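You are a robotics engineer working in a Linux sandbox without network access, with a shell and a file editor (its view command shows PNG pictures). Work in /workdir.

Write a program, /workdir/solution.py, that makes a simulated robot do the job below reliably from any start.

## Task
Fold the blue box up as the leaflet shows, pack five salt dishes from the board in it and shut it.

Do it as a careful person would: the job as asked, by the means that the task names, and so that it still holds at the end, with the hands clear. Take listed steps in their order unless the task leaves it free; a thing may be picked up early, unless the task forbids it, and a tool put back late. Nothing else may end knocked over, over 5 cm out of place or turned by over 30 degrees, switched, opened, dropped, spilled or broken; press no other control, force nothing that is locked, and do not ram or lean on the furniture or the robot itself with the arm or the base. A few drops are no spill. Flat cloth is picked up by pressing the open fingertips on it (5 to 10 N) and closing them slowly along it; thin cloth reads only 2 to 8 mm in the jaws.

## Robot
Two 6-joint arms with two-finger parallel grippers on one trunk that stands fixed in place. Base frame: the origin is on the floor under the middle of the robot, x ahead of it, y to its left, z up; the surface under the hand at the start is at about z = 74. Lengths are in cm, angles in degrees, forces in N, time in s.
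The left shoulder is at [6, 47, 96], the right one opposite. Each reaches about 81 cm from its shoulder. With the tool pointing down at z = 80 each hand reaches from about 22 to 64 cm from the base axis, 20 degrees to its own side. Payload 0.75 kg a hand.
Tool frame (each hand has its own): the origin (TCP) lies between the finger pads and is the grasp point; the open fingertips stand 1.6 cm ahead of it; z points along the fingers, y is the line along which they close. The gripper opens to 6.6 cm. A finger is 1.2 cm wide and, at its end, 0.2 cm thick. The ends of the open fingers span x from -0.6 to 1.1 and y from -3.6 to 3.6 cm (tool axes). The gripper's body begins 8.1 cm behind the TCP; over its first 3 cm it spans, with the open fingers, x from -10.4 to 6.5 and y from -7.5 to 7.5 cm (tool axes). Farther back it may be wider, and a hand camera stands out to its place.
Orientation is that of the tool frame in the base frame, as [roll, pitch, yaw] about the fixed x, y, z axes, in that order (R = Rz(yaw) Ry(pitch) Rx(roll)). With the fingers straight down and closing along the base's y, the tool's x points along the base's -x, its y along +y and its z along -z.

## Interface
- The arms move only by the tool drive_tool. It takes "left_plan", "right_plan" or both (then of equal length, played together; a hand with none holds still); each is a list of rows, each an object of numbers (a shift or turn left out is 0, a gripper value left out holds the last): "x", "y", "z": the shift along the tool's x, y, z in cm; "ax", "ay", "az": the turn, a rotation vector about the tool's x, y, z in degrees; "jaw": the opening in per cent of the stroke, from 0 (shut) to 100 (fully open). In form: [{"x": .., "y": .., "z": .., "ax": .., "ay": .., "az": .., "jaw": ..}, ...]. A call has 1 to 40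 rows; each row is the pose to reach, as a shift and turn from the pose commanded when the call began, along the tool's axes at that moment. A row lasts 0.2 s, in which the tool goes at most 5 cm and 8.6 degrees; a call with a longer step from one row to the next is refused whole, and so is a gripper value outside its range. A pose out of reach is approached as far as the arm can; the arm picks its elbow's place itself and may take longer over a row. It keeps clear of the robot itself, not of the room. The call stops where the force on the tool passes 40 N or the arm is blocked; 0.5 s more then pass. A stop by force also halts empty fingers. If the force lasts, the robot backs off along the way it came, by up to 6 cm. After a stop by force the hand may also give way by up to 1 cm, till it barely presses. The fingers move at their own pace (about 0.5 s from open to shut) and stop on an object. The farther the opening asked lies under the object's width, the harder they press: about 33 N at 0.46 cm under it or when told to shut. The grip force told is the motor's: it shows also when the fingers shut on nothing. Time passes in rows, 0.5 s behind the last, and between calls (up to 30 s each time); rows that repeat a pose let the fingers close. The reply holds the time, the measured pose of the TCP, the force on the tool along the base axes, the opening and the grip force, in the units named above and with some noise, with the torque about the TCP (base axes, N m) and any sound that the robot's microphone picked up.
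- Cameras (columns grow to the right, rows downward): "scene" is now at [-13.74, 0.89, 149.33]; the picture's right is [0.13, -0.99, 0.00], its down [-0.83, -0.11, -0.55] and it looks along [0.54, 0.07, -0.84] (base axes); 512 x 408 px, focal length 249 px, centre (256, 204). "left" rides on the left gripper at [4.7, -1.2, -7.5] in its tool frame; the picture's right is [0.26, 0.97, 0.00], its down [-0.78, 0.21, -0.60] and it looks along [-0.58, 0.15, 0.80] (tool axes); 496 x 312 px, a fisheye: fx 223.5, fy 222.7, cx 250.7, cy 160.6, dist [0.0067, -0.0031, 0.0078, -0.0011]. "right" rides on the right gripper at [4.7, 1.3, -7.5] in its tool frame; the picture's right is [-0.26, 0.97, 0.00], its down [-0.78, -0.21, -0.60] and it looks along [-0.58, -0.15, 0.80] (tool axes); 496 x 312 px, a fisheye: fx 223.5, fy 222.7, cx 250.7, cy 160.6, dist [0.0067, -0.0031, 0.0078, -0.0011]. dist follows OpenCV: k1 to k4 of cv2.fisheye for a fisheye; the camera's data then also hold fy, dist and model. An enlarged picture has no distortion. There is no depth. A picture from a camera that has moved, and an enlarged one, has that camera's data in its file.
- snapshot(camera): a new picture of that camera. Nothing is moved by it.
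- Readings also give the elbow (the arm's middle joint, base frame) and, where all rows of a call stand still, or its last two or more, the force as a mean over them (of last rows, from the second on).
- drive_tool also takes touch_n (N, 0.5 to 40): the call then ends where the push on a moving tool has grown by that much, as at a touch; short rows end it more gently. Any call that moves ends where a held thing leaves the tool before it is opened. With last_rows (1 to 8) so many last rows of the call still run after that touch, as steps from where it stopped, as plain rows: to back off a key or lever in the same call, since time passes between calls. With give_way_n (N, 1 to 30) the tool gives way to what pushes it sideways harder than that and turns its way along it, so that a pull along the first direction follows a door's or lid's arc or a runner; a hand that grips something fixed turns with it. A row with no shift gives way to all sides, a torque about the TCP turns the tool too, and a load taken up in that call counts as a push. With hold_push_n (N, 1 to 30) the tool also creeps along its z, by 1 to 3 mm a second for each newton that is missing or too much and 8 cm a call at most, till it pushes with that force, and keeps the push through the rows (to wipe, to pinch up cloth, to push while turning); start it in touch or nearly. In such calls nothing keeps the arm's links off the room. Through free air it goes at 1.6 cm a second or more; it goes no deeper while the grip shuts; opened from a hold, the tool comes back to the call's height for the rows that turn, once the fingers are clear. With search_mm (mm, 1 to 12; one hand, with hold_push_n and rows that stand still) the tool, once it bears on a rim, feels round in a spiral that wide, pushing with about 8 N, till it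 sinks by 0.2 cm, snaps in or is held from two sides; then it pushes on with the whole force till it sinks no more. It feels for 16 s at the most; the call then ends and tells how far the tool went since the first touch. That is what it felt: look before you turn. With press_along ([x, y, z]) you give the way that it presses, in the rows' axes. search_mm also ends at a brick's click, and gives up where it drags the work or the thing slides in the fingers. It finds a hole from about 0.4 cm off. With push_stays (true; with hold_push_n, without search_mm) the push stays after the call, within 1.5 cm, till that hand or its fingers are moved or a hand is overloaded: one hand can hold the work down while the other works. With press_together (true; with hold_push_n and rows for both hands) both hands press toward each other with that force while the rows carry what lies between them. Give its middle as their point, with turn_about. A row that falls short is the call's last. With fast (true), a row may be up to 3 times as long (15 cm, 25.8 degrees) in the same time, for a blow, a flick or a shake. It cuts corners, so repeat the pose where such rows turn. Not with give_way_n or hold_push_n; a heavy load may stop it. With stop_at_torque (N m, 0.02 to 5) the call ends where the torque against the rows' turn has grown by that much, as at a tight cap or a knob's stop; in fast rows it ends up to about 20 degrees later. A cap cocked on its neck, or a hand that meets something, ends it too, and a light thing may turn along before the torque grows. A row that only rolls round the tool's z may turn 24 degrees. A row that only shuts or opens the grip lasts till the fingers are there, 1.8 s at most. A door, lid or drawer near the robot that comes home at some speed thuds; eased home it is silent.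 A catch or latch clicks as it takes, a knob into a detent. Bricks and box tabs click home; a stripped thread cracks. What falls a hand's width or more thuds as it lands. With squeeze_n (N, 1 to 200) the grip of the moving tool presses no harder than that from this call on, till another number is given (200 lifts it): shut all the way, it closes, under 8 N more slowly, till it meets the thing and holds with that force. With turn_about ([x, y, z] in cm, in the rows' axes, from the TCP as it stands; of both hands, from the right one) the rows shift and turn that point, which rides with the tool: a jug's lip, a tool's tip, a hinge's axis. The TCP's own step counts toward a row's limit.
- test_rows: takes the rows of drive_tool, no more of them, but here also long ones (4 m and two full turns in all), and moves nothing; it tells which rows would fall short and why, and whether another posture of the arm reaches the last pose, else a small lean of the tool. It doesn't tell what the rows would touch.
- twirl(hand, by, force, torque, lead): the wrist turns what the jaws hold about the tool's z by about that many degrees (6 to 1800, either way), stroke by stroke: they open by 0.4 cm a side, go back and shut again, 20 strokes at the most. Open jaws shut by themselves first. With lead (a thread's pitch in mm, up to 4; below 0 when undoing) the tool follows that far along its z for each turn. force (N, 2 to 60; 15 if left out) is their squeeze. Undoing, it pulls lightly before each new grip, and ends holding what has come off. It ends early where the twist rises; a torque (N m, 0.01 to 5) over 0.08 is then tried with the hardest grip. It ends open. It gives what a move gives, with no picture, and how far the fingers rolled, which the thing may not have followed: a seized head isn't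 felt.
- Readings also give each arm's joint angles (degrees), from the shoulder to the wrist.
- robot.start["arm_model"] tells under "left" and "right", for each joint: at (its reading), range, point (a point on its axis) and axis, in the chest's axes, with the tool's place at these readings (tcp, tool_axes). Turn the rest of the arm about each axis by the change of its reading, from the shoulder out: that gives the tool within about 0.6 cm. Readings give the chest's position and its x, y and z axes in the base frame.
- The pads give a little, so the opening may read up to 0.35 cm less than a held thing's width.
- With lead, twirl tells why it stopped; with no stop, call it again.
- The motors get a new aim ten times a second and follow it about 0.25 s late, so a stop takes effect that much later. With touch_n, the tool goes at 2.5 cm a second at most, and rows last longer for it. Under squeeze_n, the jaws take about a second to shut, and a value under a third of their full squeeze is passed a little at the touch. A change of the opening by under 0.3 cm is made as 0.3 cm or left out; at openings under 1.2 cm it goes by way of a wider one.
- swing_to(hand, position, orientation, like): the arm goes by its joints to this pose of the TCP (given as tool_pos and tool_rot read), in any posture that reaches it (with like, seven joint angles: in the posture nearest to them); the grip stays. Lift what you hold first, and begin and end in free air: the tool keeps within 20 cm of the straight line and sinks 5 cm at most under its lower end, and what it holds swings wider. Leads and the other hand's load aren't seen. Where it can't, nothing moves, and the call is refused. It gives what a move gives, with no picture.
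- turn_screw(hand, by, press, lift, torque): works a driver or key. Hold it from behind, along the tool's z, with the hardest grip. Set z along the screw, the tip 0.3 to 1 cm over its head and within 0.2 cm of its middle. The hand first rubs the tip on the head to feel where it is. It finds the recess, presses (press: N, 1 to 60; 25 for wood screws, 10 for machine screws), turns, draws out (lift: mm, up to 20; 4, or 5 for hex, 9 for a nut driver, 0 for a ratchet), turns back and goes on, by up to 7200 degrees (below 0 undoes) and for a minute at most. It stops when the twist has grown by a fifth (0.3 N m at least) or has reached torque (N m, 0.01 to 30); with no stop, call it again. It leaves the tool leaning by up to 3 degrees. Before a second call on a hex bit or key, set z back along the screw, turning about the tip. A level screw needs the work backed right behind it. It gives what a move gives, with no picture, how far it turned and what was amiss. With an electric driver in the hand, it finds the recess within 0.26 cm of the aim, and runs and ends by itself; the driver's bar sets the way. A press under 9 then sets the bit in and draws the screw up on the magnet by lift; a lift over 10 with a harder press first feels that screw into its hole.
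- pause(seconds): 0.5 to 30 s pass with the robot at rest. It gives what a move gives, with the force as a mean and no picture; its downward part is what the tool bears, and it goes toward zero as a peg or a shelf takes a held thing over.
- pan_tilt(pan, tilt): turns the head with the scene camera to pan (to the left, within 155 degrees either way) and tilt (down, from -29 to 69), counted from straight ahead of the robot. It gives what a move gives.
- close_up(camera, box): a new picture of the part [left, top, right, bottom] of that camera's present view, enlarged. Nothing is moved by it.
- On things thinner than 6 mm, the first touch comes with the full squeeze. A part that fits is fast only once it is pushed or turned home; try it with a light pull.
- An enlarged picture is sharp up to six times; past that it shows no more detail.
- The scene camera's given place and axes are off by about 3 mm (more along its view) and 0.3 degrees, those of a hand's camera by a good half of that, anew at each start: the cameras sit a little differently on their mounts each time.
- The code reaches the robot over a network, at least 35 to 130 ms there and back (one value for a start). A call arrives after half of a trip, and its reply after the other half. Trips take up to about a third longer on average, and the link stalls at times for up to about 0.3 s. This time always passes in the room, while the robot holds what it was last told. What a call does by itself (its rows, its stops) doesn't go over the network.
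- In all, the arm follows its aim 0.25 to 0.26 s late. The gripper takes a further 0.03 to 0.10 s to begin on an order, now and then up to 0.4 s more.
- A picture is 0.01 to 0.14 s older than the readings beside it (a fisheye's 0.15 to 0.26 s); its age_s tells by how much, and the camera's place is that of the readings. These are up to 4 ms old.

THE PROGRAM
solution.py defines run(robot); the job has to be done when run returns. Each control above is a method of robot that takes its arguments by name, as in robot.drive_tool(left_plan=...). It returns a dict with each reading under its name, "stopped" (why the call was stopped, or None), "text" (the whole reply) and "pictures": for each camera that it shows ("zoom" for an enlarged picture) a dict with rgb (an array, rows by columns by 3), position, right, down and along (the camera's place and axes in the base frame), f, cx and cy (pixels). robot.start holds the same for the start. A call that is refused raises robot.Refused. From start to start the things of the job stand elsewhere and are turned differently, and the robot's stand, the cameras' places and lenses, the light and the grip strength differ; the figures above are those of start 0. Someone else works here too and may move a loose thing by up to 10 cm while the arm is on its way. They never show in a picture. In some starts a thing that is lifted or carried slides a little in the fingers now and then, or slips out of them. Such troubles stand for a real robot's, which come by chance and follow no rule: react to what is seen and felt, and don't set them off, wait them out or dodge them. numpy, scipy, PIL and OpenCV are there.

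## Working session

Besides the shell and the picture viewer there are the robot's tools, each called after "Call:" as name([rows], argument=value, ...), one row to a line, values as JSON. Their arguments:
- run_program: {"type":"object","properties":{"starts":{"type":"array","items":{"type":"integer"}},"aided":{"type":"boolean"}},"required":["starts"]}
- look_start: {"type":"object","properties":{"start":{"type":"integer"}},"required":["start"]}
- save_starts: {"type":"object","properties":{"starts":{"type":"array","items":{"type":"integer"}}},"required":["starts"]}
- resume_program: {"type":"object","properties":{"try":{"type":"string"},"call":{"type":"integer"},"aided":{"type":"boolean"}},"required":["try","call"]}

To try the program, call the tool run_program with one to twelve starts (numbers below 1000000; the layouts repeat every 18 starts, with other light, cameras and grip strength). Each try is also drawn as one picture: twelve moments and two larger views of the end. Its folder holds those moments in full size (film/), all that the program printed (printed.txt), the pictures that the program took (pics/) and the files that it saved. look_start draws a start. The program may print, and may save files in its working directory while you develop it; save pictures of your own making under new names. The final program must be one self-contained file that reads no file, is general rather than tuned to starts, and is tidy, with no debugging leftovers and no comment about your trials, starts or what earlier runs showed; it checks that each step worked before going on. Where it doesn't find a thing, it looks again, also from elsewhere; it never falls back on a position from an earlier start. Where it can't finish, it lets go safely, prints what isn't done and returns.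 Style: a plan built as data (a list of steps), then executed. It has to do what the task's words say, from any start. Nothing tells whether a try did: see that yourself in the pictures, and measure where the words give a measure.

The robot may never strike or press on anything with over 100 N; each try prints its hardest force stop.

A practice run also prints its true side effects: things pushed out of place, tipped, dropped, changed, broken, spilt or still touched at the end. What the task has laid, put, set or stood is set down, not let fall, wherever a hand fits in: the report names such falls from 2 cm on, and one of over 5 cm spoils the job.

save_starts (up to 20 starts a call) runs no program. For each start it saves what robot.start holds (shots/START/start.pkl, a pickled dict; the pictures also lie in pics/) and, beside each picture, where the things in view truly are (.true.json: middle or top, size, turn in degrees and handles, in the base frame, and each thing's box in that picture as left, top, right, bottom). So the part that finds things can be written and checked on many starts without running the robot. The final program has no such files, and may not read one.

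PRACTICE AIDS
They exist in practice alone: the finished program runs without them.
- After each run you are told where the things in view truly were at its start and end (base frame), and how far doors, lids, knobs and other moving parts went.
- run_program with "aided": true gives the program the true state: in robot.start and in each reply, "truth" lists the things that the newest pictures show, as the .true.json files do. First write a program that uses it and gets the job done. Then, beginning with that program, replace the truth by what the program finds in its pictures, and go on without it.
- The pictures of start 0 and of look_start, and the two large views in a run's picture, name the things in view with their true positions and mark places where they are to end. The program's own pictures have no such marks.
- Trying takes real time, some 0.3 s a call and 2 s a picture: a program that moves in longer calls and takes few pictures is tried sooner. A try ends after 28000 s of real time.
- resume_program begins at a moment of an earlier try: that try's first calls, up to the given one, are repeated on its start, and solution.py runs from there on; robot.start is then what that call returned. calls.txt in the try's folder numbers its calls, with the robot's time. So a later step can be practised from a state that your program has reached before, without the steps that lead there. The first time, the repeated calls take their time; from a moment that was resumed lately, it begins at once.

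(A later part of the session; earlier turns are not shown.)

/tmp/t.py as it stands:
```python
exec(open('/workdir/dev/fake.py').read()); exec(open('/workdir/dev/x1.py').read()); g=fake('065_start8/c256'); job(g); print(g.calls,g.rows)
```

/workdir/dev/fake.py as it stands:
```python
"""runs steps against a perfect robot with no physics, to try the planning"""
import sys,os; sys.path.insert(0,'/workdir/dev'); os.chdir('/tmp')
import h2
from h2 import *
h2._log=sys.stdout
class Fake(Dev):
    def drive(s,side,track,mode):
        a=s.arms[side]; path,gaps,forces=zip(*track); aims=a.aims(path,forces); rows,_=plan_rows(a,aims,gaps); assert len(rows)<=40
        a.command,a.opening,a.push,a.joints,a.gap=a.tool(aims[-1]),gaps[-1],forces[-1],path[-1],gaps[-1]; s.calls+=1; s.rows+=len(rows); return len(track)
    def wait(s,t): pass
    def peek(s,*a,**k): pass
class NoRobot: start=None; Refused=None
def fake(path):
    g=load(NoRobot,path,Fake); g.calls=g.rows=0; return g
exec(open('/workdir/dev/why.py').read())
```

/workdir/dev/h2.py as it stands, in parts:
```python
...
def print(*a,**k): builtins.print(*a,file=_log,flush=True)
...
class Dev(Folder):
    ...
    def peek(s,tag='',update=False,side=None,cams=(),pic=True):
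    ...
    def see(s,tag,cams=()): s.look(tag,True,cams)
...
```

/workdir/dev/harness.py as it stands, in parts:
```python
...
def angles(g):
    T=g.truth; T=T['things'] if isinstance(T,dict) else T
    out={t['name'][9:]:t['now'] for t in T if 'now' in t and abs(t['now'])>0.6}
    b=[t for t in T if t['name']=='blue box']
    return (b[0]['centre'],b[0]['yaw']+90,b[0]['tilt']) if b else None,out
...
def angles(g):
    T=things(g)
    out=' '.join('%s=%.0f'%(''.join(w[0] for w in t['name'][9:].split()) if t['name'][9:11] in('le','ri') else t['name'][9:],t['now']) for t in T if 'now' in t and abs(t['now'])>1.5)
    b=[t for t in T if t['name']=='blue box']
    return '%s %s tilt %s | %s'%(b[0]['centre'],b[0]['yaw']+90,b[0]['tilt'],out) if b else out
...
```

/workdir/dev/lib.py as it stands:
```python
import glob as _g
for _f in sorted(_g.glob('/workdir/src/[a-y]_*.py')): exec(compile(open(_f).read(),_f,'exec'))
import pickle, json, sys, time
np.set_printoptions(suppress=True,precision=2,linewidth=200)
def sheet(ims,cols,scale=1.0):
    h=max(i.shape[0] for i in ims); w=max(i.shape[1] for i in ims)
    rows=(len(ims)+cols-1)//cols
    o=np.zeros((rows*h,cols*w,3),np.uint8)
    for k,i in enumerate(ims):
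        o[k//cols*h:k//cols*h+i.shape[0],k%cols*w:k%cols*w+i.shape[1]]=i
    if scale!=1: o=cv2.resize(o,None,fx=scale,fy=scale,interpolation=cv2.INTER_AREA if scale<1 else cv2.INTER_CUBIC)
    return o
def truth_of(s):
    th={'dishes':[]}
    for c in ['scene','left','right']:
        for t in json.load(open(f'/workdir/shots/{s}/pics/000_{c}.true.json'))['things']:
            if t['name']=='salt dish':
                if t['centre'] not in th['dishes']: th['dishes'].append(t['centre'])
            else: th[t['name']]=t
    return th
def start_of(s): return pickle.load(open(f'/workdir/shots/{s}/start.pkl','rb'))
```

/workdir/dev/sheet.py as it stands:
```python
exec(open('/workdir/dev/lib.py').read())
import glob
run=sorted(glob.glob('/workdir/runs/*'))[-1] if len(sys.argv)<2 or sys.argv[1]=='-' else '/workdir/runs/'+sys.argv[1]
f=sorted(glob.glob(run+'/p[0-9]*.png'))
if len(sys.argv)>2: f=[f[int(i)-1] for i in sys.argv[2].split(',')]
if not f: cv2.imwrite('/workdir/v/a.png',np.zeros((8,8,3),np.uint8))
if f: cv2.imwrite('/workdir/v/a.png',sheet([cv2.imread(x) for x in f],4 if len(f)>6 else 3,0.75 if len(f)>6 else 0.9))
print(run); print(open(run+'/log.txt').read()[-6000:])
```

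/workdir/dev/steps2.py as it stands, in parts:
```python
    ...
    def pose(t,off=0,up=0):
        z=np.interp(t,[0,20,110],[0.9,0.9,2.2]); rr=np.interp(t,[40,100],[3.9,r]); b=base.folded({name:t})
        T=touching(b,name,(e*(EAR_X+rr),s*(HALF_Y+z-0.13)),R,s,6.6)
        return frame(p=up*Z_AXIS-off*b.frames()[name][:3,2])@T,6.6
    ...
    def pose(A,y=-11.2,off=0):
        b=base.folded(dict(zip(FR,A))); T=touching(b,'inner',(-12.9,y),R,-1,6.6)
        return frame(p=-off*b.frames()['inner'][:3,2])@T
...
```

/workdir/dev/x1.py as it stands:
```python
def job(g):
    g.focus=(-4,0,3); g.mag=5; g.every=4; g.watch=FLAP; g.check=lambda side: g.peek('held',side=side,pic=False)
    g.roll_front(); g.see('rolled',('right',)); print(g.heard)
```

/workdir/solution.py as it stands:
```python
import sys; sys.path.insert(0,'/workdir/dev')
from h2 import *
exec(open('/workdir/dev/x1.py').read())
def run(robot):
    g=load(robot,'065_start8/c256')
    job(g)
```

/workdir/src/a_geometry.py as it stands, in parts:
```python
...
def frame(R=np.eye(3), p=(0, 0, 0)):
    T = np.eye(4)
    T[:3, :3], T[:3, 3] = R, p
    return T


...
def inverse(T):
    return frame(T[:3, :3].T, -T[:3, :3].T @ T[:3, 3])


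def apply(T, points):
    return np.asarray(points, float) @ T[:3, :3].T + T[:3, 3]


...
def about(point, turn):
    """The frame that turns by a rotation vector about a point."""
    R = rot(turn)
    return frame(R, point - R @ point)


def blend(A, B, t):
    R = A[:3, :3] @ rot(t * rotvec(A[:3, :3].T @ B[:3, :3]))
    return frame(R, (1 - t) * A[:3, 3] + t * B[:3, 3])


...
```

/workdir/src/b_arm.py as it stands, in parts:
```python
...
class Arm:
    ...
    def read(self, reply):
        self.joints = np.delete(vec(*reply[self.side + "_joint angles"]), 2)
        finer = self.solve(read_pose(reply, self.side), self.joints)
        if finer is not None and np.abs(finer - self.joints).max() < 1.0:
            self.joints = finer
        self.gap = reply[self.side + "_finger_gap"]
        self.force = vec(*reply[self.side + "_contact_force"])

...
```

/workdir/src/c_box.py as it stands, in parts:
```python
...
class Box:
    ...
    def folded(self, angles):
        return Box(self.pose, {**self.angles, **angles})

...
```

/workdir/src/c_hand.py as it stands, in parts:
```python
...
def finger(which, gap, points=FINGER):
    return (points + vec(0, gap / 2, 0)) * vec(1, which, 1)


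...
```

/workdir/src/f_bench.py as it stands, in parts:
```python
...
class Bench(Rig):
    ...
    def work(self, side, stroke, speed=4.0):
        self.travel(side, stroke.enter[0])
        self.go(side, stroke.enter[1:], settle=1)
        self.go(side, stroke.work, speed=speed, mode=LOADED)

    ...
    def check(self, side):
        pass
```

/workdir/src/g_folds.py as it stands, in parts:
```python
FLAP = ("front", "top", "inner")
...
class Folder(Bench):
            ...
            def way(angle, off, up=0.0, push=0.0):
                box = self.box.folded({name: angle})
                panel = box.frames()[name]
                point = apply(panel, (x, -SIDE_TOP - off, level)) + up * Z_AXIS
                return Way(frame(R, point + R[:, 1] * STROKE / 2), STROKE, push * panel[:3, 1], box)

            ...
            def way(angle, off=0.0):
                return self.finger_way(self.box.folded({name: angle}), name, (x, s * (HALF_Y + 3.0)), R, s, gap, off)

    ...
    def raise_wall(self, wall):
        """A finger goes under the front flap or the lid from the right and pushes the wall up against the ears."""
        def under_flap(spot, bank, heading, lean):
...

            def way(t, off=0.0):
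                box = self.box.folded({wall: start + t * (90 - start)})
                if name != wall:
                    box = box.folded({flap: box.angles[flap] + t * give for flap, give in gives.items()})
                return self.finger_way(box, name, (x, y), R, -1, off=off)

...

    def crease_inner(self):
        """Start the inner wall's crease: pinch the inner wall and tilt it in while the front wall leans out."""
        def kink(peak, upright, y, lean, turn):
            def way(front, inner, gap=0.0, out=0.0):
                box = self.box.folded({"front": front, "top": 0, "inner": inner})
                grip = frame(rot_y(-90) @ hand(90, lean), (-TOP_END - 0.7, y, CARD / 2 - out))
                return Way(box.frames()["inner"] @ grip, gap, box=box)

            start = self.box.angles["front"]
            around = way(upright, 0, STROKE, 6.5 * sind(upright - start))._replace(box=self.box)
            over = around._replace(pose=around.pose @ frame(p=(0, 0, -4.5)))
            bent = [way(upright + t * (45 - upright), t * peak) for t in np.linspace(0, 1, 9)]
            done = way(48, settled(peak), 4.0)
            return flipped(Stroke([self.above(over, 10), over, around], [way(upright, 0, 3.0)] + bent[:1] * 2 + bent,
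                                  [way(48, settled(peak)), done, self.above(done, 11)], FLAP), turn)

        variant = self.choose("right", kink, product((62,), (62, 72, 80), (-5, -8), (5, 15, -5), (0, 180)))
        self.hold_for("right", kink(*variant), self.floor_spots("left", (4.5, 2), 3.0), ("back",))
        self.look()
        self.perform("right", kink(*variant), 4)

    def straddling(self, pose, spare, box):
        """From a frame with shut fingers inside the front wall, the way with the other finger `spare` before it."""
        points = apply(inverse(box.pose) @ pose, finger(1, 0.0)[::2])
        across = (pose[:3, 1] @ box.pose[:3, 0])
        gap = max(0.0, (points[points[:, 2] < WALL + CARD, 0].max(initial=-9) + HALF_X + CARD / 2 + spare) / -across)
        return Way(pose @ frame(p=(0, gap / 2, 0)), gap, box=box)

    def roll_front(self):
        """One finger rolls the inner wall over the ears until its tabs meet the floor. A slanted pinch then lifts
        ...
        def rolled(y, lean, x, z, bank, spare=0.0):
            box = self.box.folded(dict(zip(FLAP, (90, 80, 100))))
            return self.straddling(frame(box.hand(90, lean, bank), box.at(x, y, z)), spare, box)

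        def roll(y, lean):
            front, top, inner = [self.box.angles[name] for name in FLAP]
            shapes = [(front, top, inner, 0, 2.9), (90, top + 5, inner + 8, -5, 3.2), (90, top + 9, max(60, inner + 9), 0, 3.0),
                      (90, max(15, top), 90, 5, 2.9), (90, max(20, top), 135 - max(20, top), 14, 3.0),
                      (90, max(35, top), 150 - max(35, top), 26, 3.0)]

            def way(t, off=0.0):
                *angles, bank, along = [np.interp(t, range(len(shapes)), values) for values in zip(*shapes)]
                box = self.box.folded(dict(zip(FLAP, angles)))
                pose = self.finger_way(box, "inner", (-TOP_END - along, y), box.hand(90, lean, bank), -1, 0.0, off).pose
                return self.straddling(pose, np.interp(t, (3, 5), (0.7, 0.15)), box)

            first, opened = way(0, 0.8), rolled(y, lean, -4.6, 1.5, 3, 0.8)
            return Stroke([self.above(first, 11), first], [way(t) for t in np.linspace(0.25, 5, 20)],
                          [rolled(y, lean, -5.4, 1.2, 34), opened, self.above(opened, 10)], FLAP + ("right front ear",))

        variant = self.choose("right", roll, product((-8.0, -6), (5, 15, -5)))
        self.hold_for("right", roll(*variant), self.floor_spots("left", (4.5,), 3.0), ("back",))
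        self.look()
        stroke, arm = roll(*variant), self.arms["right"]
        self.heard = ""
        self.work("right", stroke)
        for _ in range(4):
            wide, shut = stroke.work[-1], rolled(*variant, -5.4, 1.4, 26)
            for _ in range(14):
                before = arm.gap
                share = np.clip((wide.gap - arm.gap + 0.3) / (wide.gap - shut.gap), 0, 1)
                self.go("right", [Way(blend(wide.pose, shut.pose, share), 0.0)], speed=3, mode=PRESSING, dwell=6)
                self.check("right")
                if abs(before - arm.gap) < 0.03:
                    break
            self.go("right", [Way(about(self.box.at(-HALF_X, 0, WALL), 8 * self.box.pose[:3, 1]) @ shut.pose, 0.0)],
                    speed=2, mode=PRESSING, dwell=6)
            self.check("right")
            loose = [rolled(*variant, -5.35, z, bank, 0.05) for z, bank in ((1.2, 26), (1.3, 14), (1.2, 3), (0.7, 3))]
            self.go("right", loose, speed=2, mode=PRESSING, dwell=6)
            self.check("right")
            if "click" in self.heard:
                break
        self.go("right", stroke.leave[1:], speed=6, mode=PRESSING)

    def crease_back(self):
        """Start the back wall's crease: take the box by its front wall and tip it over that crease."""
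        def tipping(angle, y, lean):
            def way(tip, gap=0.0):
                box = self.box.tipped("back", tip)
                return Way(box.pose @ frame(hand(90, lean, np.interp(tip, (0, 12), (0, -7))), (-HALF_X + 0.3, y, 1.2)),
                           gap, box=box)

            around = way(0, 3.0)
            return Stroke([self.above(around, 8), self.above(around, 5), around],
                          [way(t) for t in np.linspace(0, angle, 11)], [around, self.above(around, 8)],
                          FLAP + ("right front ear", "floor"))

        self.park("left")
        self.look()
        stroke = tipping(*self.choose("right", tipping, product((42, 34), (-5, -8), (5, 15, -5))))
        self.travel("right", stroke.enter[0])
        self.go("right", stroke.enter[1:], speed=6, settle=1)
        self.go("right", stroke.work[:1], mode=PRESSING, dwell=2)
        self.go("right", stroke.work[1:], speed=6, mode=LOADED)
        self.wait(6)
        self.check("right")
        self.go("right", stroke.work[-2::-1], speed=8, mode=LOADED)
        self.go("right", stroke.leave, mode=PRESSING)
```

```bash
cd /workdir; python3 - <<'E'
p='src/g_folds.py'; s=open(p).read()
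a=s.index("        points = apply(inverse(box.pose) @ pose, finger(1"); b=s.index("        return Way(pose @ frame(p=(0, gap / 2, 0)), gap, box=box)")
s=s[:a]+'''        local = inverse(box.pose) @ pose
        wall = apply(inverse(local), [(-HALF_X - CARD / 2, local[1, 3], z) for z in (min(WALL, local[2, 3]), WALL + 0.2)])
        gap = (wall[:, 1] + 0.096 * np.minimum(wall[:, 2], 0)).max() + spare
'''+s[b:]
s=s.replace('''                return self.straddling(pose, np.interp(t, (3, 5), (0.7, 0.15)), box)
''','''                if t < 3:
                    gap = way(3).gap
                    return Way(pose @ frame(p=(0, gap / 2, 0)), gap, box=box)
                return self.straddling(pose, np.interp(t, (3, 5), (0.7, 0.3)), box)
''')
open(p,'w').write(s)
E
cat >> /tmp/t.py <<'E'
E
python3 /tmp/t.py; cat > /tmp/t2.py <<'E'
exec(open('/workdir/dev/fake.py').read()); exec(open('/workdir/dev/x1.py').read()); g=fake('065_start8/c256')
o=g.go
def go(side,ways,**k):
    if side=='right' and len(ways)<6:
        for w in ways: L=inverse(g.box.pose)@w.pose; print(apply(L,(0,-w.gap/2,0)),apply(L,(0,w.gap/2,0)),round(w.gap,2))
    return o(side,ways,**k)
g.go=go; g.heard='click'
job(g)
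E
python3 /tmp/t2.py | head -34
```

```text
   right roll 0.3 [-8.0, 15]
   left holder 0.6 [6.6, [4.5, 9.0], -25, 24]

29 287
   right roll 0.3 [-8.0, 15]
   left holder 0.6 [6.6, [4.5, 9.0], -25, 24]
[-12.22  -8.     5.49] [-16.07  -8.     5.49] 3.85
[-9.7  -8.    6.88] [-13.55  -7.98   6.8 ] 3.85
[-7.83 -8.    7.48] [-11.67  -7.96   7.32] 3.85
[-6.03 -8.    7.63] [-9.87 -7.93  7.38] 3.85
[-4.42 -8.    7.45] [-8.25 -7.91  7.12] 3.85
[-4.06 -8.    7.14] [-7.9  -7.93  6.9 ] 3.85
[-3.76 -8.    6.8 ] [-7.6  -7.96  6.63] 3.85
[-3.51 -8.    6.42] [-7.36 -7.98  6.33] 3.85
[-3.32 -8.    6.01] [-7.17 -8.    6.01] 3.85
[-3.16 -8.    5.56] [-7.01 -8.02  5.64] 3.85
[-3.07 -8.    5.09] [-6.92 -8.04  5.25] 3.85
[-3.06 -8.    4.62] [-6.9  -8.07  4.87] 3.85
[-3.11 -8.    4.17] [-6.95 -8.09  4.5 ] 3.85
[-3.17 -8.    3.79] [-6.91 -8.12  4.25] 3.77
[-3.28 -8.    3.41] [-6.88 -8.16  3.99] 3.65
[-3.44 -8.    3.04] [-6.87 -8.18  3.73] 3.5
[-3.65 -8.    2.7 ] [-6.87 -8.21  3.47] 3.32
[-3.75 -8.    2.53] [-6.86 -8.25  3.45] 3.25
[-3.86 -8.    2.38] [-6.85 -8.28  3.43] 3.18
[-3.98 -8.    2.23] [-6.84 -8.31  3.4 ] 3.11
[-4.12 -8.    2.09] [-6.84 -8.34  3.37] 3.03
[-5.65 -8.15  2.5 ] [-5.65 -8.15  2.5 ] 0.0
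[-6.19 -8.1   1.77] [-6.19 -8.1   1.77] 0.0
[-6.49 -8.1   1.8 ] [-6.49 -8.1   1.8 ] 0.0
[-5.35 -8.    1.2 ] [-7.08 -8.22  2.01] 1.92
[-5.35 -8.    1.3 ] [-6.69 -8.09  1.62] 1.38
[-5.35 -8.    1.2 ] [-6.32 -8.01  1.25] 0.97
[-5.35 -8.    0.7 ] [-6.32 -8.01  0.75] 0.97
[-6.19 -8.1   1.77] [-6.19 -8.1   1.77] 0.0
[-6.19 -8.1   1.77] [-6.19 -8.1   1.77] 0.0
[-6.49 -8.1   1.8 ] [-6.49 -8.1   1.8 ] 0.0
[-5.35 -8.    1.2 ] [-7.08 -8.22  2.01] 1.92Traceback (most recent call last):
  File "/tmp/t2.py", line 8, in <module>
    job(g)
    ~~~^^^
  File "<string>", line 3, in job
  File "/workdir/src/g_folds.py", line 270, in roll_front
    self.go("right", loose, speed=2, mode=PRESSING, dwell=6)
    ~~~~~~~^^^^^^^^^^^^^^^^^^^^^^^^^^^^^^^^^^^^^^^^^^^^^^^^^
  File "/tmp/t2.py", line 5, in go
    for w in ways: L=inverse(g.box.pose)@w.pose; print(apply(L,(0,-w.gap/2,0)),apply(L,(0,w.gap/2,0)),round(w.gap,2))
                                                 ~~~~~^^^^^^^^^^^^^^^^^^^^^^^^^^^^^^^^^^^^^^^^^^^^^^^^^^^^^^^^^^^^^^^
  File "/workdir/dev/h2.py", line 4, in print
    def print(*a,**k): builtins.print(*a,file=_log,flush=True)
                       ~~~~~~~~~~~~~~^^^^^^^^^^^^^^^^^^^^^^^^^
BrokenPipeError: [Errno 32] Broken pipe
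Exception ignored on flushing sys.stdout:
BrokenPipeError: [Errno 32] Broken pipe
```

```bash
cd /workdir; python3 - <<'E'
p='src/g_folds.py'; s=open(p).read()
s=s.replace('''                    gap = way(3).gap
''','''                    gap = np.interp(t, (0.5, 2.25), (0, way(3).gap))
''')
open(p,'w').write(s)
E
python3 /tmp/t.py
```

```text
   right roll 1.3 [-8.0, 5]
   left holder 0.6 [6.6, [4.5, 9.0], -25, 30]

29 281
```

Call:
resume_program(try="065_start8", call=256, aided=true)

```text
start 8: the program ran to its end; ended at 642 s after 79 calls; force stops 0; side effects: gift box is still touched; gift box inner is still touched; gift box back is still touched; picture: runs/067_start8/film.png
truly, at the start (base frame, cm): blue box middle [35.4, -13.8, 74.1], turned -86.0 degrees; salt dish middle [46.4, 22.6, 76.4], turned -100.0 degrees; blue box inside top [35.6, -13.8, 74.3], turned -86.0 degrees; salt dish middle [33.2, 17.3, 76.4], turned -100.0 degrees; salt dish middle [38.5, 24.0, 76.4], turned -100.0 degrees; salt dish middle [41.1, 15.8, 76.4], turned -100.0 degrees; salt dish middle [30.6, 25.5, 76.4], turned -100.0 degrees; board middle [37.8, 20.3, 74.6], turned -100.0 degrees; blue box left side middle [34.2, 1.3, 74.1], turned to 0.0 degrees (shut 90.0, open 0.0); blue box left back ear middle [42.3, 1.9, 74.1], turned to 0.0 degrees (shut 90.0, open 0.0); blue box left front ear middle [26.0, 0.6, 74.1], turned to 0.0 degrees (shut 90.0, open 0.0); blue box back wall middle [43.5, -13.1, 74.1], turned to -0.0 degrees (shut 90.0, open 0.0); blue box front wall middle [27.3, -14.4, 74.1], turned to -0.0 degrees (shut 90.0, open 0.0); blue box wall top middle [25.0, -14.6, 74.1], turned to -0.0 degrees (shut 90.0, open 0.0);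 blue box inner wall middle [22.8, -14.8, 74.1], turned to 0.0 degrees (shut 90.0, open 0.0); blue box left lid wing middle [50.3, 1.6, 74.1], turned to 0.0 degrees (shut 90.0, open 0.0)
truly, at the end (base frame, cm): blue box middle [35.6, -17.3, 79.4], turned -84.0 degrees; salt dish middle [46.4, 22.6, 76.4], turned -100.0 degrees; blue box inside top [35.8, -17.2, 79.5], turned -84.0 degrees; salt dish middle [33.2, 17.3, 76.4], turned -100.0 degrees; salt dish middle [38.5, 24.0, 76.4], turned -100.0 degrees; salt dish middle [41.1, 15.8, 76.4], turned -100.0 degrees; salt dish middle [30.6, 25.5, 76.4], turned -100.0 degrees; blue box left back ear middle [40.6, -6.0, 76.7], turned to 84.2 degrees (shut 90.0, open 0.0); blue box right front ear middle [30.9, -26.9, 85.4], turned to 90.0 degrees (shut 90.0, open 0.0); blue box left side middle [34.4, -4.5, 76.2], turned to 92.0 degrees (shut 90.0, open 0.0); blue box right side middle [36.9, -28.5, 86.2], turned to 92.0 degrees (shut 90.0, open 0.0); blue box front wall middle [29.5, -17.0, 81.4], turned to 90.7 degrees (shut 90.0, open 0.0); blue box inner wall middle [30.1, -16.8, 81.8], turned to 120.7 degrees (shut 90.0, open 0.0); blue box wall top middle [29.8, -16.2, 83.4], turned to 58.4 degrees (shut 90.0, open 0.0); blue box back wall middle [43.7, -16.5, 79.2], turned to 4.1 degrees (shut 90.0, open 0.0); blue box left front ear middle [28.8, -7.3, 77.2], turned to 90.0 degrees (shut 90.0, open 0.0)
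truly, parts that move: blue box left side turns from 90 (shut) to 0 (open) degrees: 0 at the start, 0 to 92 on the way, 92 at the end; blue box left back ear turns from 90 (shut) to 0 (open) degrees: 0 at the start, 0 to 84.3 on the way, 84.2 at the end; blue box left front ear turns from 90 (shut) to 0 (open) degrees: 0 at the start, 0 to 90.2 on the way, 90 at the end; blue box back wall turns from 90 (shut) to 0 (open) degrees: -0 at the start, -0.1 to 5.2 on the way, 4.1 at the end; blue box front wall turns from 90 (shut) to 0 (open) degrees: -0 at the start, -0 to 90.8 on the way, 90.7 at the end; blue box wall top turns from 90 (shut) to 0 (open) degrees: -0 at the start, -0 to 58.5 on the way, 58.4 at the end; blue box inner wall turns from 90 (shut) to 0 (open) degrees: 0 at the start, 0 to 137.8 on the way, 120.7 at the end; blue box left lid wing turns from 90 (shut) to 0 (open) degrees: 0 at the start, 0 to 8.8 on the way, 8.8 at the end
```

```bash
cd /workdir; python3 dev/sheet.py
```

```text
/workdir/runs/067_start8
   right roll 1.3 [-8.0, 5]
   left holder 0.6 [6.6, [4.5, 9.0], -25, 30]
[262] look [35.9, -16.7] 3 tilt 0 | front=47 inner=23 ls=88 lfe=85 lbe=84 rfe=89
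[268] [90.  6. 31.] [35.9, -16.7] 3 tilt 0 | front=91 top=5 inner=31 lfe=90 rs=90 tip [-5.19 -7.88  7.04] F [-9. -5.  4.] gap 1.05
[270] [90. 10. 60.] [36.0, -16.7] 3 tilt 0 | top=13 inner=49 tip [-4.82 -7.86  6.22] F [-10.  -8.   8.] gap 3.32
[272] [90. 15. 90.] [36.0, -16.7] 3 tilt 0 | front=89 inner=91 rbe=90 tip [-4.9  -7.87  4.35] F [-9. -7.  7.] gap 3.82
[274] [ 90.  20. 115.] [36.0, -16.7] 3 tilt 0 | front=86 inner=123 tip [-5.34 -7.91  3.18] F [-9. -6.  9.] gap 3.21
[276] [ 90.  35. 115.] [35.9, -16.7] 3 tilt 0 | front=90 inner=137 tip [-5.46 -7.89  2.75] F [-9. -6.  8.] gap 2.94
[278] held [35.9, -16.7] 3 tilt 0 | top=16 tip [-5.57 -7.89  2.69] F [12.  3. 20.] gap 2.16
[280] held [35.9, -16.7] 3 tilt 0 | top=25 inner=135 tip [-5.67 -7.9   2.49] F [ 9.  1. 23.] gap 1.99
[282] held [35.9, -16.7] 3 tilt 0 | top=29 tip [-5.72 -7.89  2.45] F [ 8. -0. 22.] gap 1.91
[284] held [35.9, -16.7] 3 tilt 0 | top=33 tip [-5.78 -7.89  2.42] F [ 7. -1. 24.] gap 1.85
[286] held [35.9, -16.7] 3 tilt 0 | top=36 tip [-5.82 -7.88  2.41] F [ 7. -1. 24.] gap 1.78
[288] held [35.9, -16.7] 3 tilt 0 | top=39 tip [-5.87 -7.88  2.4 ] F [ 5. -1. 24.] gap 1.72
[290] held [35.9, -16.7] 3 tilt 0 | top=42 tip [-5.9  -7.88  2.39] F [ 4. -1. 23.] gap 1.68
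[292] held [35.9, -16.7] 3 tilt 0 | top=45 tip [-5.92 -7.86  2.39] F [ 5. -1. 22.] gap 1.62
[294] held [35.9, -16.7] 3 tilt 0 | top=47 tip [-5.94 -7.86  2.38] F [ 3. -0. 23.] gap 1.57
[296] held [35.9, -16.7] 3 tilt 0 |  tip [-5.96 -7.86  2.37] F [ 4. -2. 23.] gap 1.55
[298] held [35.8, -16.7] 3 tilt 0 | top=57 inner=122 tip [-6.13 -7.86  2.33] F [-4. -5. 15.] gap 1.72
NOTE 299 stopped in row 16 (right hand): the held thing left the tool; the commanded pose is now th []
[302] held [35.5, -16.7] 3 tilt 0 | top=52 tip [-6.05 -8.05  0.71] F [ 4.  4. -9.] gap 1.11
[304] held [35.5, -16.7] 3 tilt 5 | top=58 inner=122 back=5 tip [-6.53 -8.07  1.59] F [-9. -5.  7.] gap 1.74
[306] held [35.6, -16.8] 4 tilt 5 |  tip [-6.33 -8.11  1.56] F [ 6.  5. -8.] gap 1.72
[308] held [35.6, -16.8] 4 tilt 5 |  tip [-6.45 -8.14  1.79] F [-8. -4. 10.] gap 2.08
NOTE 309 stopped in row 9 (right hand): the held thing left the tool; the commanded pose is now the []
[312] held [35.4, -16.9] 4 tilt 0 |  tip [-6.2  -8.34  0.15] F [-6. -5.  4.] gap 0.94
[314] held [35.5, -17.0] 4 tilt 4 | back=4 tip [-6.45 -8.4   1.39] F [-8. -5.  5.] gap 1.74
[316] held [35.5, -17.0] 4 tilt 4 |  tip [-6.38 -8.44  1.44] F [  7.   4. -15.] gap 1.72
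[318] held [35.5, -17.0] 4 tilt 4 |  tip [-6.48 -8.47  1.69] F [-8. -5.  6.] gap 2.12
NOTE 319 stopped in row 9 (right hand): the held thing left the tool; the commanded pose is now the []
[322] held [35.4, -17.0] 4 tilt 0 |  tip [-6.23 -8.38  0.15] F [-6. -7.  5.] gap 1.03
[324] held [35.5, -17.0] 4 tilt 4 | back=4 tip [-6.57 -8.41  1.35] F [-10.  -7.   5.] gap 1.78
[326] held [35.6, -17.1] 4 tilt 4 |  tip [-6.39 -8.46  1.39] F [  2.   2. -10.] gap 1.76
[328] held [35.6, -17.1] 4 tilt 3 |  tip [-6.53 -8.48  1.5 ] F [-9. -7.  6.] gap 2.23
NOTE 329 stopped in row 9 (right hand): the held thing left the tool; the commanded pose is now the []
[332] held [35.4, -17.1] 3 tilt 0 |  tip [-6.28 -8.4   0.14] F [-6. -6.  6.] gap 0.90
[335] rolled [35.6, -17.3] 6 tilt 23 | back=4 lw=9
```

```bash
cd /workdir; python3 - <<'E'
p='src/g_folds.py'; s=open(p).read()
a=s.index("    def crease_inner(self):"); b=s.index("    def straddling(self")
open('dev/old_kink.py','w').write(s[a:b]); s=s[:a]+s[b:]
a=s.index("            front, top, inner = [self.box"); b=s.index("            def way(t, off=0.0):\n                *angles")
s=s[:a]+'''            front, top, inner = [self.box.angles[name] for name in FLAP]
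            shapes = [(front, top, inner, 0, 2.9), (90, top + 6, inner + 4, -18, 3.2),
                      (91, max(45, top + 12), max(8, inner + 6), -18, 2.7), (90, 85, max(15, inner + 12), -3, 2.8),
                      (89, 97, max(35, inner + 18), 14, 3.0), (89, 97, 58, 26, 3.2)]

'''+s[b:]
s=s.replace("8 * self.box.pose[:3, 1]) @ shut.pose","12 * self.box.pose[:3, 1]) @ shut.pose")
s=s.replace("((1.2, 26), (1.3, 14), (1.2, 3), (0.7, 3))","((1.5, 26), (1.5, 14), (1.4, 3), (1.0, 3))")
s=s.replace("rolled(y, lean, -4.6, 1.5, 3, 0.8)","rolled(y, lean, -4.6, 1.8, 3, 0.8)")
open(p,'w').write(s)
E
sed -i 's#065_start8/c256#059_start8/c241#' solution.py /tmp/t.py; sed -i 's/g.every=4/g.every=0/' dev/x1.py; python3 /tmp/t.py
```

```text
   right roll 1.3 [-8.0, 5]
   left holder 0.5 [6.6, [4.5, 9.0], -25, 30]

24 258
```

Call:
resume_program(try="059_start8", call=241, aided=true)

```text
start 8: the program ran to its end; ended at 569 s after 36 calls; force stops 0; side effects: gift box is still touched; gift box back is still touched; picture: runs/068_start8/film.png
truly, at the start (base frame, cm): blue box middle [35.4, -13.8, 74.1], turned -86.0 degrees; salt dish middle [46.4, 22.6, 76.4], turned -100.0 degrees; blue box inside top [35.6, -13.8, 74.3], turned -86.0 degrees; salt dish middle [33.2, 17.3, 76.4], turned -100.0 degrees; salt dish middle [38.5, 24.0, 76.4], turned -100.0 degrees; salt dish middle [41.1, 15.8, 76.4], turned -100.0 degrees; salt dish middle [30.6, 25.5, 76.4], turned -100.0 degrees; board middle [37.8, 20.3, 74.6], turned -100.0 degrees; blue box left side middle [34.2, 1.3, 74.1], turned to 0.0 degrees (shut 90.0, open 0.0); blue box left back ear middle [42.3, 1.9, 74.1], turned to 0.0 degrees (shut 90.0, open 0.0); blue box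 left front ear middle [26.0, 0.6, 74.1], turned to 0.0 degrees (shut 90.0, open 0.0); blue box back wall middle [43.5, -13.1, 74.1], turned to -0.0 degrees (shut 90.0, open 0.0); blue box front wall middle [27.3, -14.4, 74.1], turned to -0.0 degrees (shut 90.0, open 0.0); blue box wall top middle [25.0, -14.6, 74.1], turned to -0.0 degrees (shut 90.0, open 0.0); blue box inner wall middle [22.8, -14.8, 74.1], turned to 0.0 degrees (shut 90.0, open 0.0); blue box left lid wing middle [50.3, 1.6, 74.1], turned to 0.0 degrees (shut 90.0, open 0.0)
truly, at the end (base frame, cm): blue box middle [35.6, -16.5, 74.1], turned -87.0 degrees; salt dish middle [46.4, 22.6, 76.4], turned -100.0 degrees; blue box inside top [35.8, -16.5, 74.3], turned -87.0 degrees; salt dish middle [33.2, 17.3, 76.4], turned -100.0 degrees; salt dish middle [38.5, 24.0, 76.4], turned -100.0 degrees; salt dish middle [41.1, 15.8, 76.4], turned -100.0 degrees; salt dish middle [30.6, 25.5, 76.4], turned -100.0 degrees; blue box left back ear middle [41.0, -5.3, 76.1], turned to 84.3 degrees (shut 90.0, open 0.0); blue box left side middle [34.9, -3.4, 76.1], turned to 90.4 degrees (shut 90.0, open 0.0); blue box back wall middle [43.7, -16.1, 74.1], turned to 0.0 degrees (shut 90.0, open 0.0); blue box left front ear middle [29.2, -6.2, 76.1], turned to 89.5 degrees (shut 90.0, open 0.0); blue box wall top middle [29.8, -16.9, 78.1], turned to 82.0 degrees (shut 90.0, open 0.0); blue box right side middle [36.3, -29.6, 76.1], turned to 90.4 degrees (shut 90.0, open 0.0); blue box inner wall middle [30.1, -16.8, 76.2], turned to 96.9 degrees (shut 90.0, open 0.0); blue box left lid wing middle [50.8, -1.5, 74.2], turned to 1.1 degrees (shut 90.0, open 0.0); blue box front wall middle [29.4, -16.9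, 76.1], turned to 89.3 degrees (shut 90.0, open 0.0)
truly, parts that move: blue box left side turns from 90 (shut) to 0 (open) degrees: 0 at the start, 0 to 90.4 on the way, 90.4 at the end; blue box left back ear turns from 90 (shut) to 0 (open) degrees: 0 at the start, 0 to 84.3 on the way, 84.3 at the end; blue box left front ear turns from 90 (shut) to 0 (open) degrees: 0 at the start, 0 to 90 on the way, 89.5 at the end; blue box back wall turns from 90 (shut) to 0 (open) degrees: -0 at the start, -0 to 0.2 on the way, 0 at the end; blue box front wall turns from 90 (shut) to 0 (open) degrees: -0 at the start, -0 to 90.6 on the way, 89.3 at the end; blue box wall top turns from 90 (shut) to 0 (open) degrees: -0 at the start, -0 to 98.1 on the way, 82 at the end; blue box inner wall turns from 90 (shut) to 0 (open) degrees: 0 at the start, 0 to 109.9 on the way, 96.9 at the end; blue box left lid wing turns from 90 (shut) to 0 (open) degrees: 0 at the start, 0 to 1.1 on the way, 1.1 at the end
```

```bash
cd /workdir; python3 dev/sheet.py
```

```text
/workdir/runs/068_start8
   right roll 1.3 [-8.0, 5]
   left holder 0.5 [6.6, [4.5, 9.0], -25, 30]
[246] look [35.8, -16.6] 3 tilt 0 | ls=88 lfe=85 lbe=84 rs=90 rfe=89
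[252] held [36.1, -16.6] 4 tilt 0 | front=88 top=97 inner=59 ls=90 lfe=89 tip [-5.22 -7.82  2.62] F [ 5.  1. 23.] gap 2.39
[254] held [36.1, -16.6] 4 tilt 0 |  tip [-5.22 -7.83  2.61] F [19.  5. 24.] gap 2.37
[256] held [36.0, -16.6] 3 tilt 0 |  tip [-5.34 -7.79  2.86] F [ 1. -4. 21.] gap 2.50
[258] held [35.9, -16.6] 3 tilt 0 |  tip [-5.24 -7.68  2.3 ] F [-2. -4. 37.] gap 1.64
[260] held [35.9, -16.6] 3 tilt 0 | front=90 top=89 inner=69 tip [-5.31 -7.62  2.4 ] F [-3. -1. 13.] gap 2.33
[262] held [35.9, -16.6] 3 tilt 0 |  tip [-5.34 -7.62  2.4 ] F [ 5.  4. 17.] gap 2.31
[264] held [35.9, -16.6] 3 tilt 0 | front=88 top=85 inner=78 tip [-5.55 -7.61  2.77] F [-0. -1. 19.] gap 2.42
[266] held [35.9, -16.6] 3 tilt 0 | front=90 top=80 inner=84 tip [-5.34 -7.62  2.11] F [-2. -3. 35.] gap 1.47
[268] held [35.9, -16.6] 3 tilt 0 | top=70 inner=110 tip [-5.86 -7.58  2.33] F [-0.  2. 16.] gap 1.47
NOTE 269  ['heard: click, click']
[270] held [35.9, -16.6] 3 tilt 0 | top=79 inner=101 tip [-5.97 -7.54  2.23] F [-1.  2. 10.] gap 1.93
NOTE 271 stopped in row 12 (right hand): the held thing left the tool; the commanded pose is now th []
[274] held [35.6, -16.6] 3 tilt 0 | top=82 inner=98 tip [-5.94 -8.2   0.82] F [  2.   4. -10.] gap 0.97
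[277] rolled [35.6, -16.5] 3 tilt 0 | 
 click, click
```

```bash
cd /workdir; python3 - <<'E'
p='src/g_folds.py'; s=open(p).read()
s=s.replace("(89, 97, max(35, inner + 18), 14, 3.0), (89, 97, 58, 26, 3.2)]","(89, 97, max(35, inner + 18), 14, 3.2), (89, 97, 54, 26, 3.55)]")
a=s.index('''        self.heard = ""
        self.work("right", stroke)'''); b=s.index('''        self.go("right", stroke.leave[1:], speed=6, mode=PRESSING)''')
s=s[:a]+'''        wide, shut = stroke.work[-1], rolled(*variant, -5.4, 1.3, 26)
        self.heard = ""
        self.work("right", stroke._replace(work=stroke.work[:-3]))
        for _ in range(5):
            self.go("right", stroke.work[-3:-1], speed=3, mode=LOADED, settle=2)
            self.go("right", [wide], speed=3, mode=PRESSING)
            self.check("right")
            for _ in range(14):
                before = arm.gap
                share = np.clip((wide.gap - arm.gap + 0.4) / (wide.gap - shut.gap), 0, 1)
                self.go("right", [Way(blend(wide.pose, shut.pose, share), 0.0)], speed=3, mode=PRESSING, dwell=6)
                self.check("right")
                if abs(before - arm.gap) < 0.03:
                    break
            if arm.gap < 2.0:
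                self.go("right", [Way(about(self.box.at(-HALF_X, 0, WALL), 12 * self.box.pose[:3, 1]) @ shut.pose, 0.0)],
                        speed=2, mode=PRESSING, dwell=6)
                self.check("right")
                loose = [rolled(*variant, -5.35, z, bank, 0.05) for z, bank in ((1.5, 26), (1.5, 14), (1.4, 3), (1.0, 3))]
                self.go("right", loose, speed=2, mode=PRESSING, dwell=6)
                self.check("right")
            if "click" in self.heard:
                break
'''+s[b:]
open(p,'w').write(s)
E
cat > dev/x1.py <<'E'
def job(g):
    g.focus=(-4,0,2); g.mag=5; g.check=lambda side: g.peek('held',side=side,pic=False)
    g.roll_front(); g.box=g.box.folded({'front':90,'top':83,'inner':97}); g.focus=(5,0,2); g.mag=3.5; g.see('rolled',('right',)); print(g.heard)
    g.check=lambda side: g.peek('held',side=side)
    g.crease_back(); g.box=g.box.folded({'back':15}); g.see('levered')
    g.raise_wall('back'); g.see('raised')
E
python3 /tmp/t.py
```

```text
   right roll 1.3 [-8.0, 5]
   left holder 0.5 [6.6, [4.5, 9.0], -25, 30]

   right tipping 1.5 [42, -5, 5]
   right under_flap 0.6 [('right wing', 14.5, -14.3), 40, 0, 24]
   left holder 0.1 [3.5, [-1.0, 7.5], 50, 30]
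54 487
```

Call:
resume_program(try="059_start8", call=241, aided=true)

```text
start 8: the program ran to its end; ended at 619 s after 66 calls; force stops 0; side effects: gift box is still touched; gift box roll is still touched; gift box inner is still touched; picture: runs/069_start8/film.png
truly, at the start (base frame, cm): blue box middle [35.4, -13.8, 74.1], turned -86.0 degrees; salt dish middle [46.4, 22.6, 76.4], turned -100.0 degrees; blue box inside top [35.6, -13.8, 74.3], turned -86.0 degrees; salt dish middle [33.2, 17.3, 76.4], turned -100.0 degrees; salt dish middle [38.5, 24.0, 76.4], turned -100.0 degrees; salt dish middle [41.1, 15.8, 76.4], turned -100.0 degrees; salt dish middle [30.6, 25.5, 76.4], turned -100.0 degrees; board middle [37.8, 20.3, 74.6], turned -100.0 degrees; blue box left side middle [34.2, 1.3, 74.1], turned to 0.0 degrees (shut 90.0, open 0.0); blue box left back ear middle [42.3, 1.9, 74.1], turned to 0.0 degrees (shut 90.0, open 0.0); blue box left front ear middle [26.0, 0.6, 74.1], turned to 0.0 degrees (shut 90.0, open 0.0); blue box back wall middle [43.5, -13.1, 74.1], turned to -0.0 degrees (shut 90.0, open 0.0); blue box front wall middle [27.3, -14.4, 74.1], turned to -0.0 degrees (shut 90.0, open 0.0); blue box wall top middle [25.0, -14.6, 74.1], turned to -0.0 degrees (shut 90.0, open 0.0); blue box inner wall middle [22.8, -14.8, 74.1], turned to 0.0 degrees (shut 90.0, open 0.0); blue box left lid wing middle [50.3, 1.6, 74.1], turned to 0.0 degrees (shut 90.0, open 0.0)
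truly, at the end (base frame, cm): blue box middle [35.6, -16.1, 74.1], turned -86.0 degrees; salt dish middle [46.4, 22.6, 76.4], turned -100.0 degrees; blue box inside top [35.8, -16.0, 74.3], turned -86.0 degrees; salt dish middle [33.2, 17.3, 76.4], turned -100.0 degrees; salt dish middle [38.5, 24.0, 76.4], turned -100.0 degrees; salt dish middle [41.1, 15.8, 76.4], turned -100.0 degrees; salt dish middle [30.6, 25.5, 76.4], turned -100.0 degrees; blue box left side middle [34.7, -2.9, 76.1], turned to 90.5 degrees (shut 90.0, open 0.0); blue box left front ear middle [29.1, -5.7, 76.1], turned to 89.5 degrees (shut 90.0, open 0.0); blue box left back ear middle [40.9, -4.8, 76.1], turned to 84.3 degrees (shut 90.0, open 0.0); blue box inner wall middle [30.1, -16.4, 76.3], turned to 98.5 degrees (shut 90.0, open 0.0); blue box front wall middle [29.4, -16.5, 76.1], turned to 89.4 degrees (shut 90.0, open 0.0); blue box wall top middle [29.7, -16.4, 78.1], turned to 80.3 degrees (shut 90.0, open 0.0); blue box back wall middle [43.7, -15.5, 74.2], turned to 2.0 degrees (shut 90.0, open 0.0); blue box right lid wing middle [52.4, -29.1, 74.5], turned to 0.9 degrees (shut 90.0, open 0.0); blue box right back ear middle [42.1, -26.6, 76.1], turned to 90.0 degrees (shut 90.0, open 0.0)
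truly, parts that move: blue box left side turns from 90 (shut) to 0 (open) degrees: 0 at the start, 0 to 90.5 on the way, 90.5 at the end; blue box left back ear turns from 90 (shut) to 0 (open) degrees: 0 at the start, 0 to 84.3 on the way, 84.3 at the end; blue box left front ear turns from 90 (shut) to 0 (open) degrees: 0 at the start, 0 to 91.6 on the way, 89.5 at the end; blue box back wall turns from 90 (shut) to 0 (open) degrees: -0 at the start, -0.1 to 15.4 on the way, 2 at the end; blue box front wall turns from 90 (shut) to 0 (open) degrees: -0 at the start, -0 to 90.7 on the way, 89.4 at the end; blue box wall top turns from 90 (shut) to 0 (open) degrees: -0 at the start, -0 to 98.4 on the way, 80.3 at the end; blue box inner wall turns from 90 (shut) to 0 (open) degrees: 0 at the start, 0 to 109.4 on the way, 98.5 at the end; blue box left lid wing turns from 90 (shut) to 0 (open) degrees: 0 at the start, 0 to 1.2 on the way, 1.1 at the end
```

```bash
cd /workdir; python3 dev/sheet.py
```

```text
/workdir/runs/069_start8
   right roll 1.3 [-8.0, 5]
   left holder 0.5 [6.6, [4.5, 9.0], -25, 30]
[247] look [35.8, -16.6] 3 tilt 0 | ls=88 lfe=85 lbe=84 rs=90 rfe=89
[256] held [36.1, -16.7] 4 tilt 0 | front=88 top=98 inner=58 ls=90 lfe=89 tip [-5.25 -8.03  1.82] F [-4. -3.  9.] gap 3.76
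[258] held [35.9, -16.7] 3 tilt 0 | front=91 top=88 inner=70 tip [-5.3  -8.    1.99] F [17. 10.  0.] gap 2.71
[260] held [35.9, -16.7] 3 tilt 0 | inner=72 tip [-5.39 -7.99  1.96] F [20.  5. 17.] gap 2.69
[264] held [35.9, -16.7] 3 tilt 0 | front=88 top=91 inner=63 tip [-5.49 -8.04  1.92] F [-9. -5.  7.] gap 3.95
[266] held [35.8, -16.6] 3 tilt 0 | front=91 top=84 inner=75 tip [-5.53 -8.06  1.92] F [ 8.  2. 16.] gap 2.73
[268] held [35.8, -16.6] 3 tilt 0 | top=74 inner=92 tip [-5.75 -8.06  2.04] F [13.  5. -4.] gap 2.21
[270] held [35.8, -16.6] 3 tilt 0 | top=71 inner=98 lfe=90 rfe=90 tip [-5.85 -8.07  2.06] F [10.  1. 20.] gap 2.04
[272] held [35.8, -16.6] 3 tilt 0 | inner=109 tip [-6.13 -8.06  2.09] F [ 4.  0. 17.] gap 1.53
[274] held [35.8, -16.6] 3 tilt 0 |  tip [-6.12 -8.05  2.08] F [ 4. -1. 21.] gap 1.53
[276] held [35.8, -16.6] 3 tilt 0 | top=77 inner=104 tip [-6.26 -8.03  2.01] F [-5. -4. 12.] gap 2.06
NOTE 277  ['heard: click, click']
[278] held [35.7, -16.6] 3 tilt 0 | top=80 inner=99 tip [-5.88 -8.02  0.92] F [7. 3. 8.] gap 1.05
[281] rolled [35.7, -16.6] 3 tilt 0 | 
 click, click
[284] look [35.6, -16.5] 3 tilt 0 | rbe=90
   right tipping 1.5 [42, -5, 5]
[291] held [38.0, -16.3] 3 tilt 31 | back=15 tip [-2.06 -4.97  8.85] F [-10.  -5.   3.] gap 0.86
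[294] levered [35.6, -16.3] 3 tilt 0 | back=3
   right under_flap 0.6 [('right wing', 14.5, -14.3), 40, 0, 24]
   left holder 0.1 [3.5, [-1.0, 7.5], 25, 24]
[299] look [35.5, -16.2] 3 tilt 0 | 
[305] held [35.6, -16.1] 4 tilt 0 |  tip [  6.02 -12.02  10.39] F [10.  1. -7.] gap 6.55
[307] raised [35.6, -16.1] 4 tilt 0 | 
```

View /workdir/v/a.png

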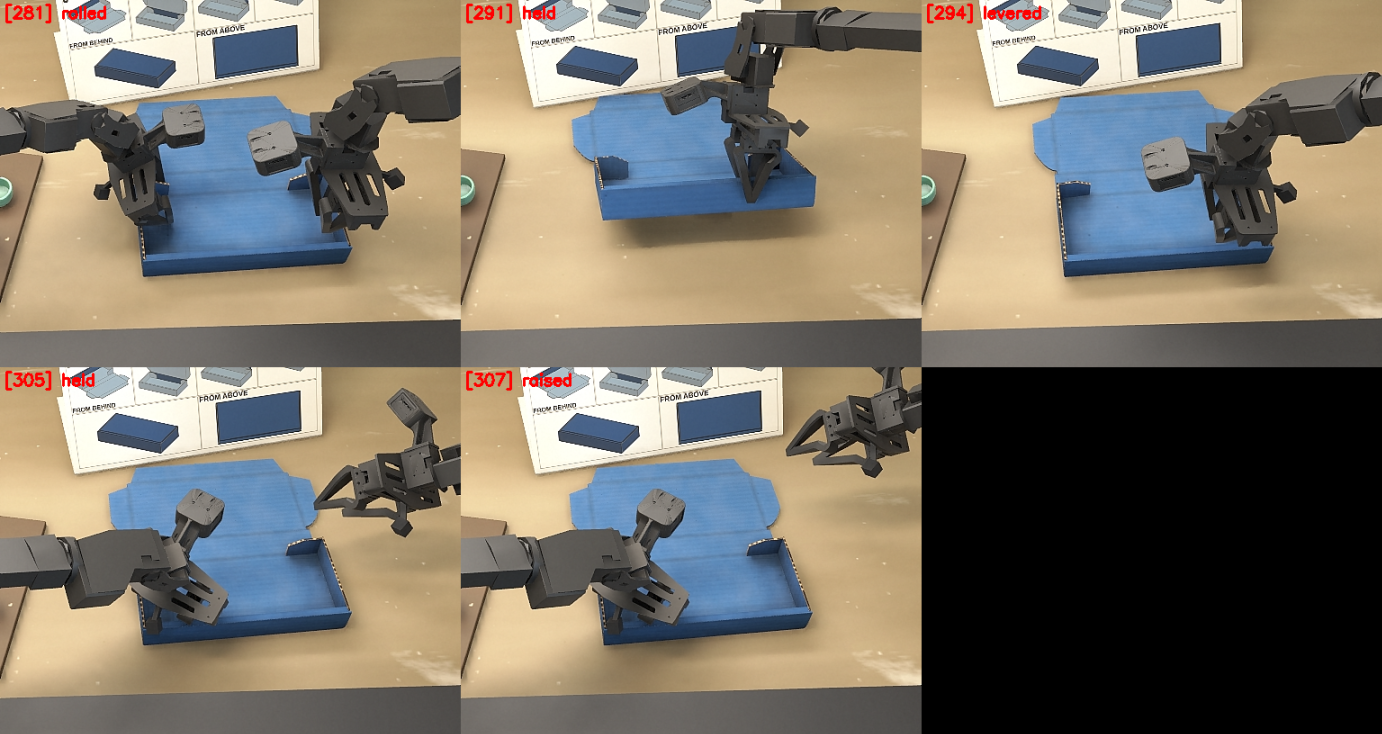

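```bash
cd /workdir; python3 - <<'E'
p='src/g_folds.py'; s=open(p).read()
s=s.replace("np.interp(tip, (0, 12), (0, -7))","np.interp(tip, (0, 15), (0, -24))").replace("product((42, 34), (-5, -8), (5, 15, -5))","product((36, 30), (-4, -8), (5, 15, -5))")
s=s.replace('''            for _ in range(14):
                before = arm.gap
                share =''','''            gaps = [STROKE] * 2
            while len(gaps) < 16 and gaps[-2] - arm.gap > 0.04:
                gaps.append(arm.gap)
                share =''').replace('''                self.check("right")
                if abs(before - arm.gap) < 0.03:
                    break
''','''                self.check("right")
''')
open(p,'w').write(s)
E
cat > dev/x1.py <<'E'
def job(g):
    g.box=g.box.folded({'front':90,'top':83,'inner':97}); g.focus=(5,0,2); g.mag=3.5
    g.crease_back(); g.box=g.box.folded({'back':15}); g.see('levered',('right',))
    g.raise_wall('back'); g.see('raised')
E
sed -i 's#059_start8/c241#069_start8/c281#' solution.py /tmp/t.py; python3 /tmp/t.py
```

```text
   right tipping 1.5 [36, -4, 5]
   right under_flap 0.6 [('right wing', 14.5, -14.3), 40, 0, 24]
   left holder 0.1 [3.5, [-1.0, 7.5], 50, 30]
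16 165
```

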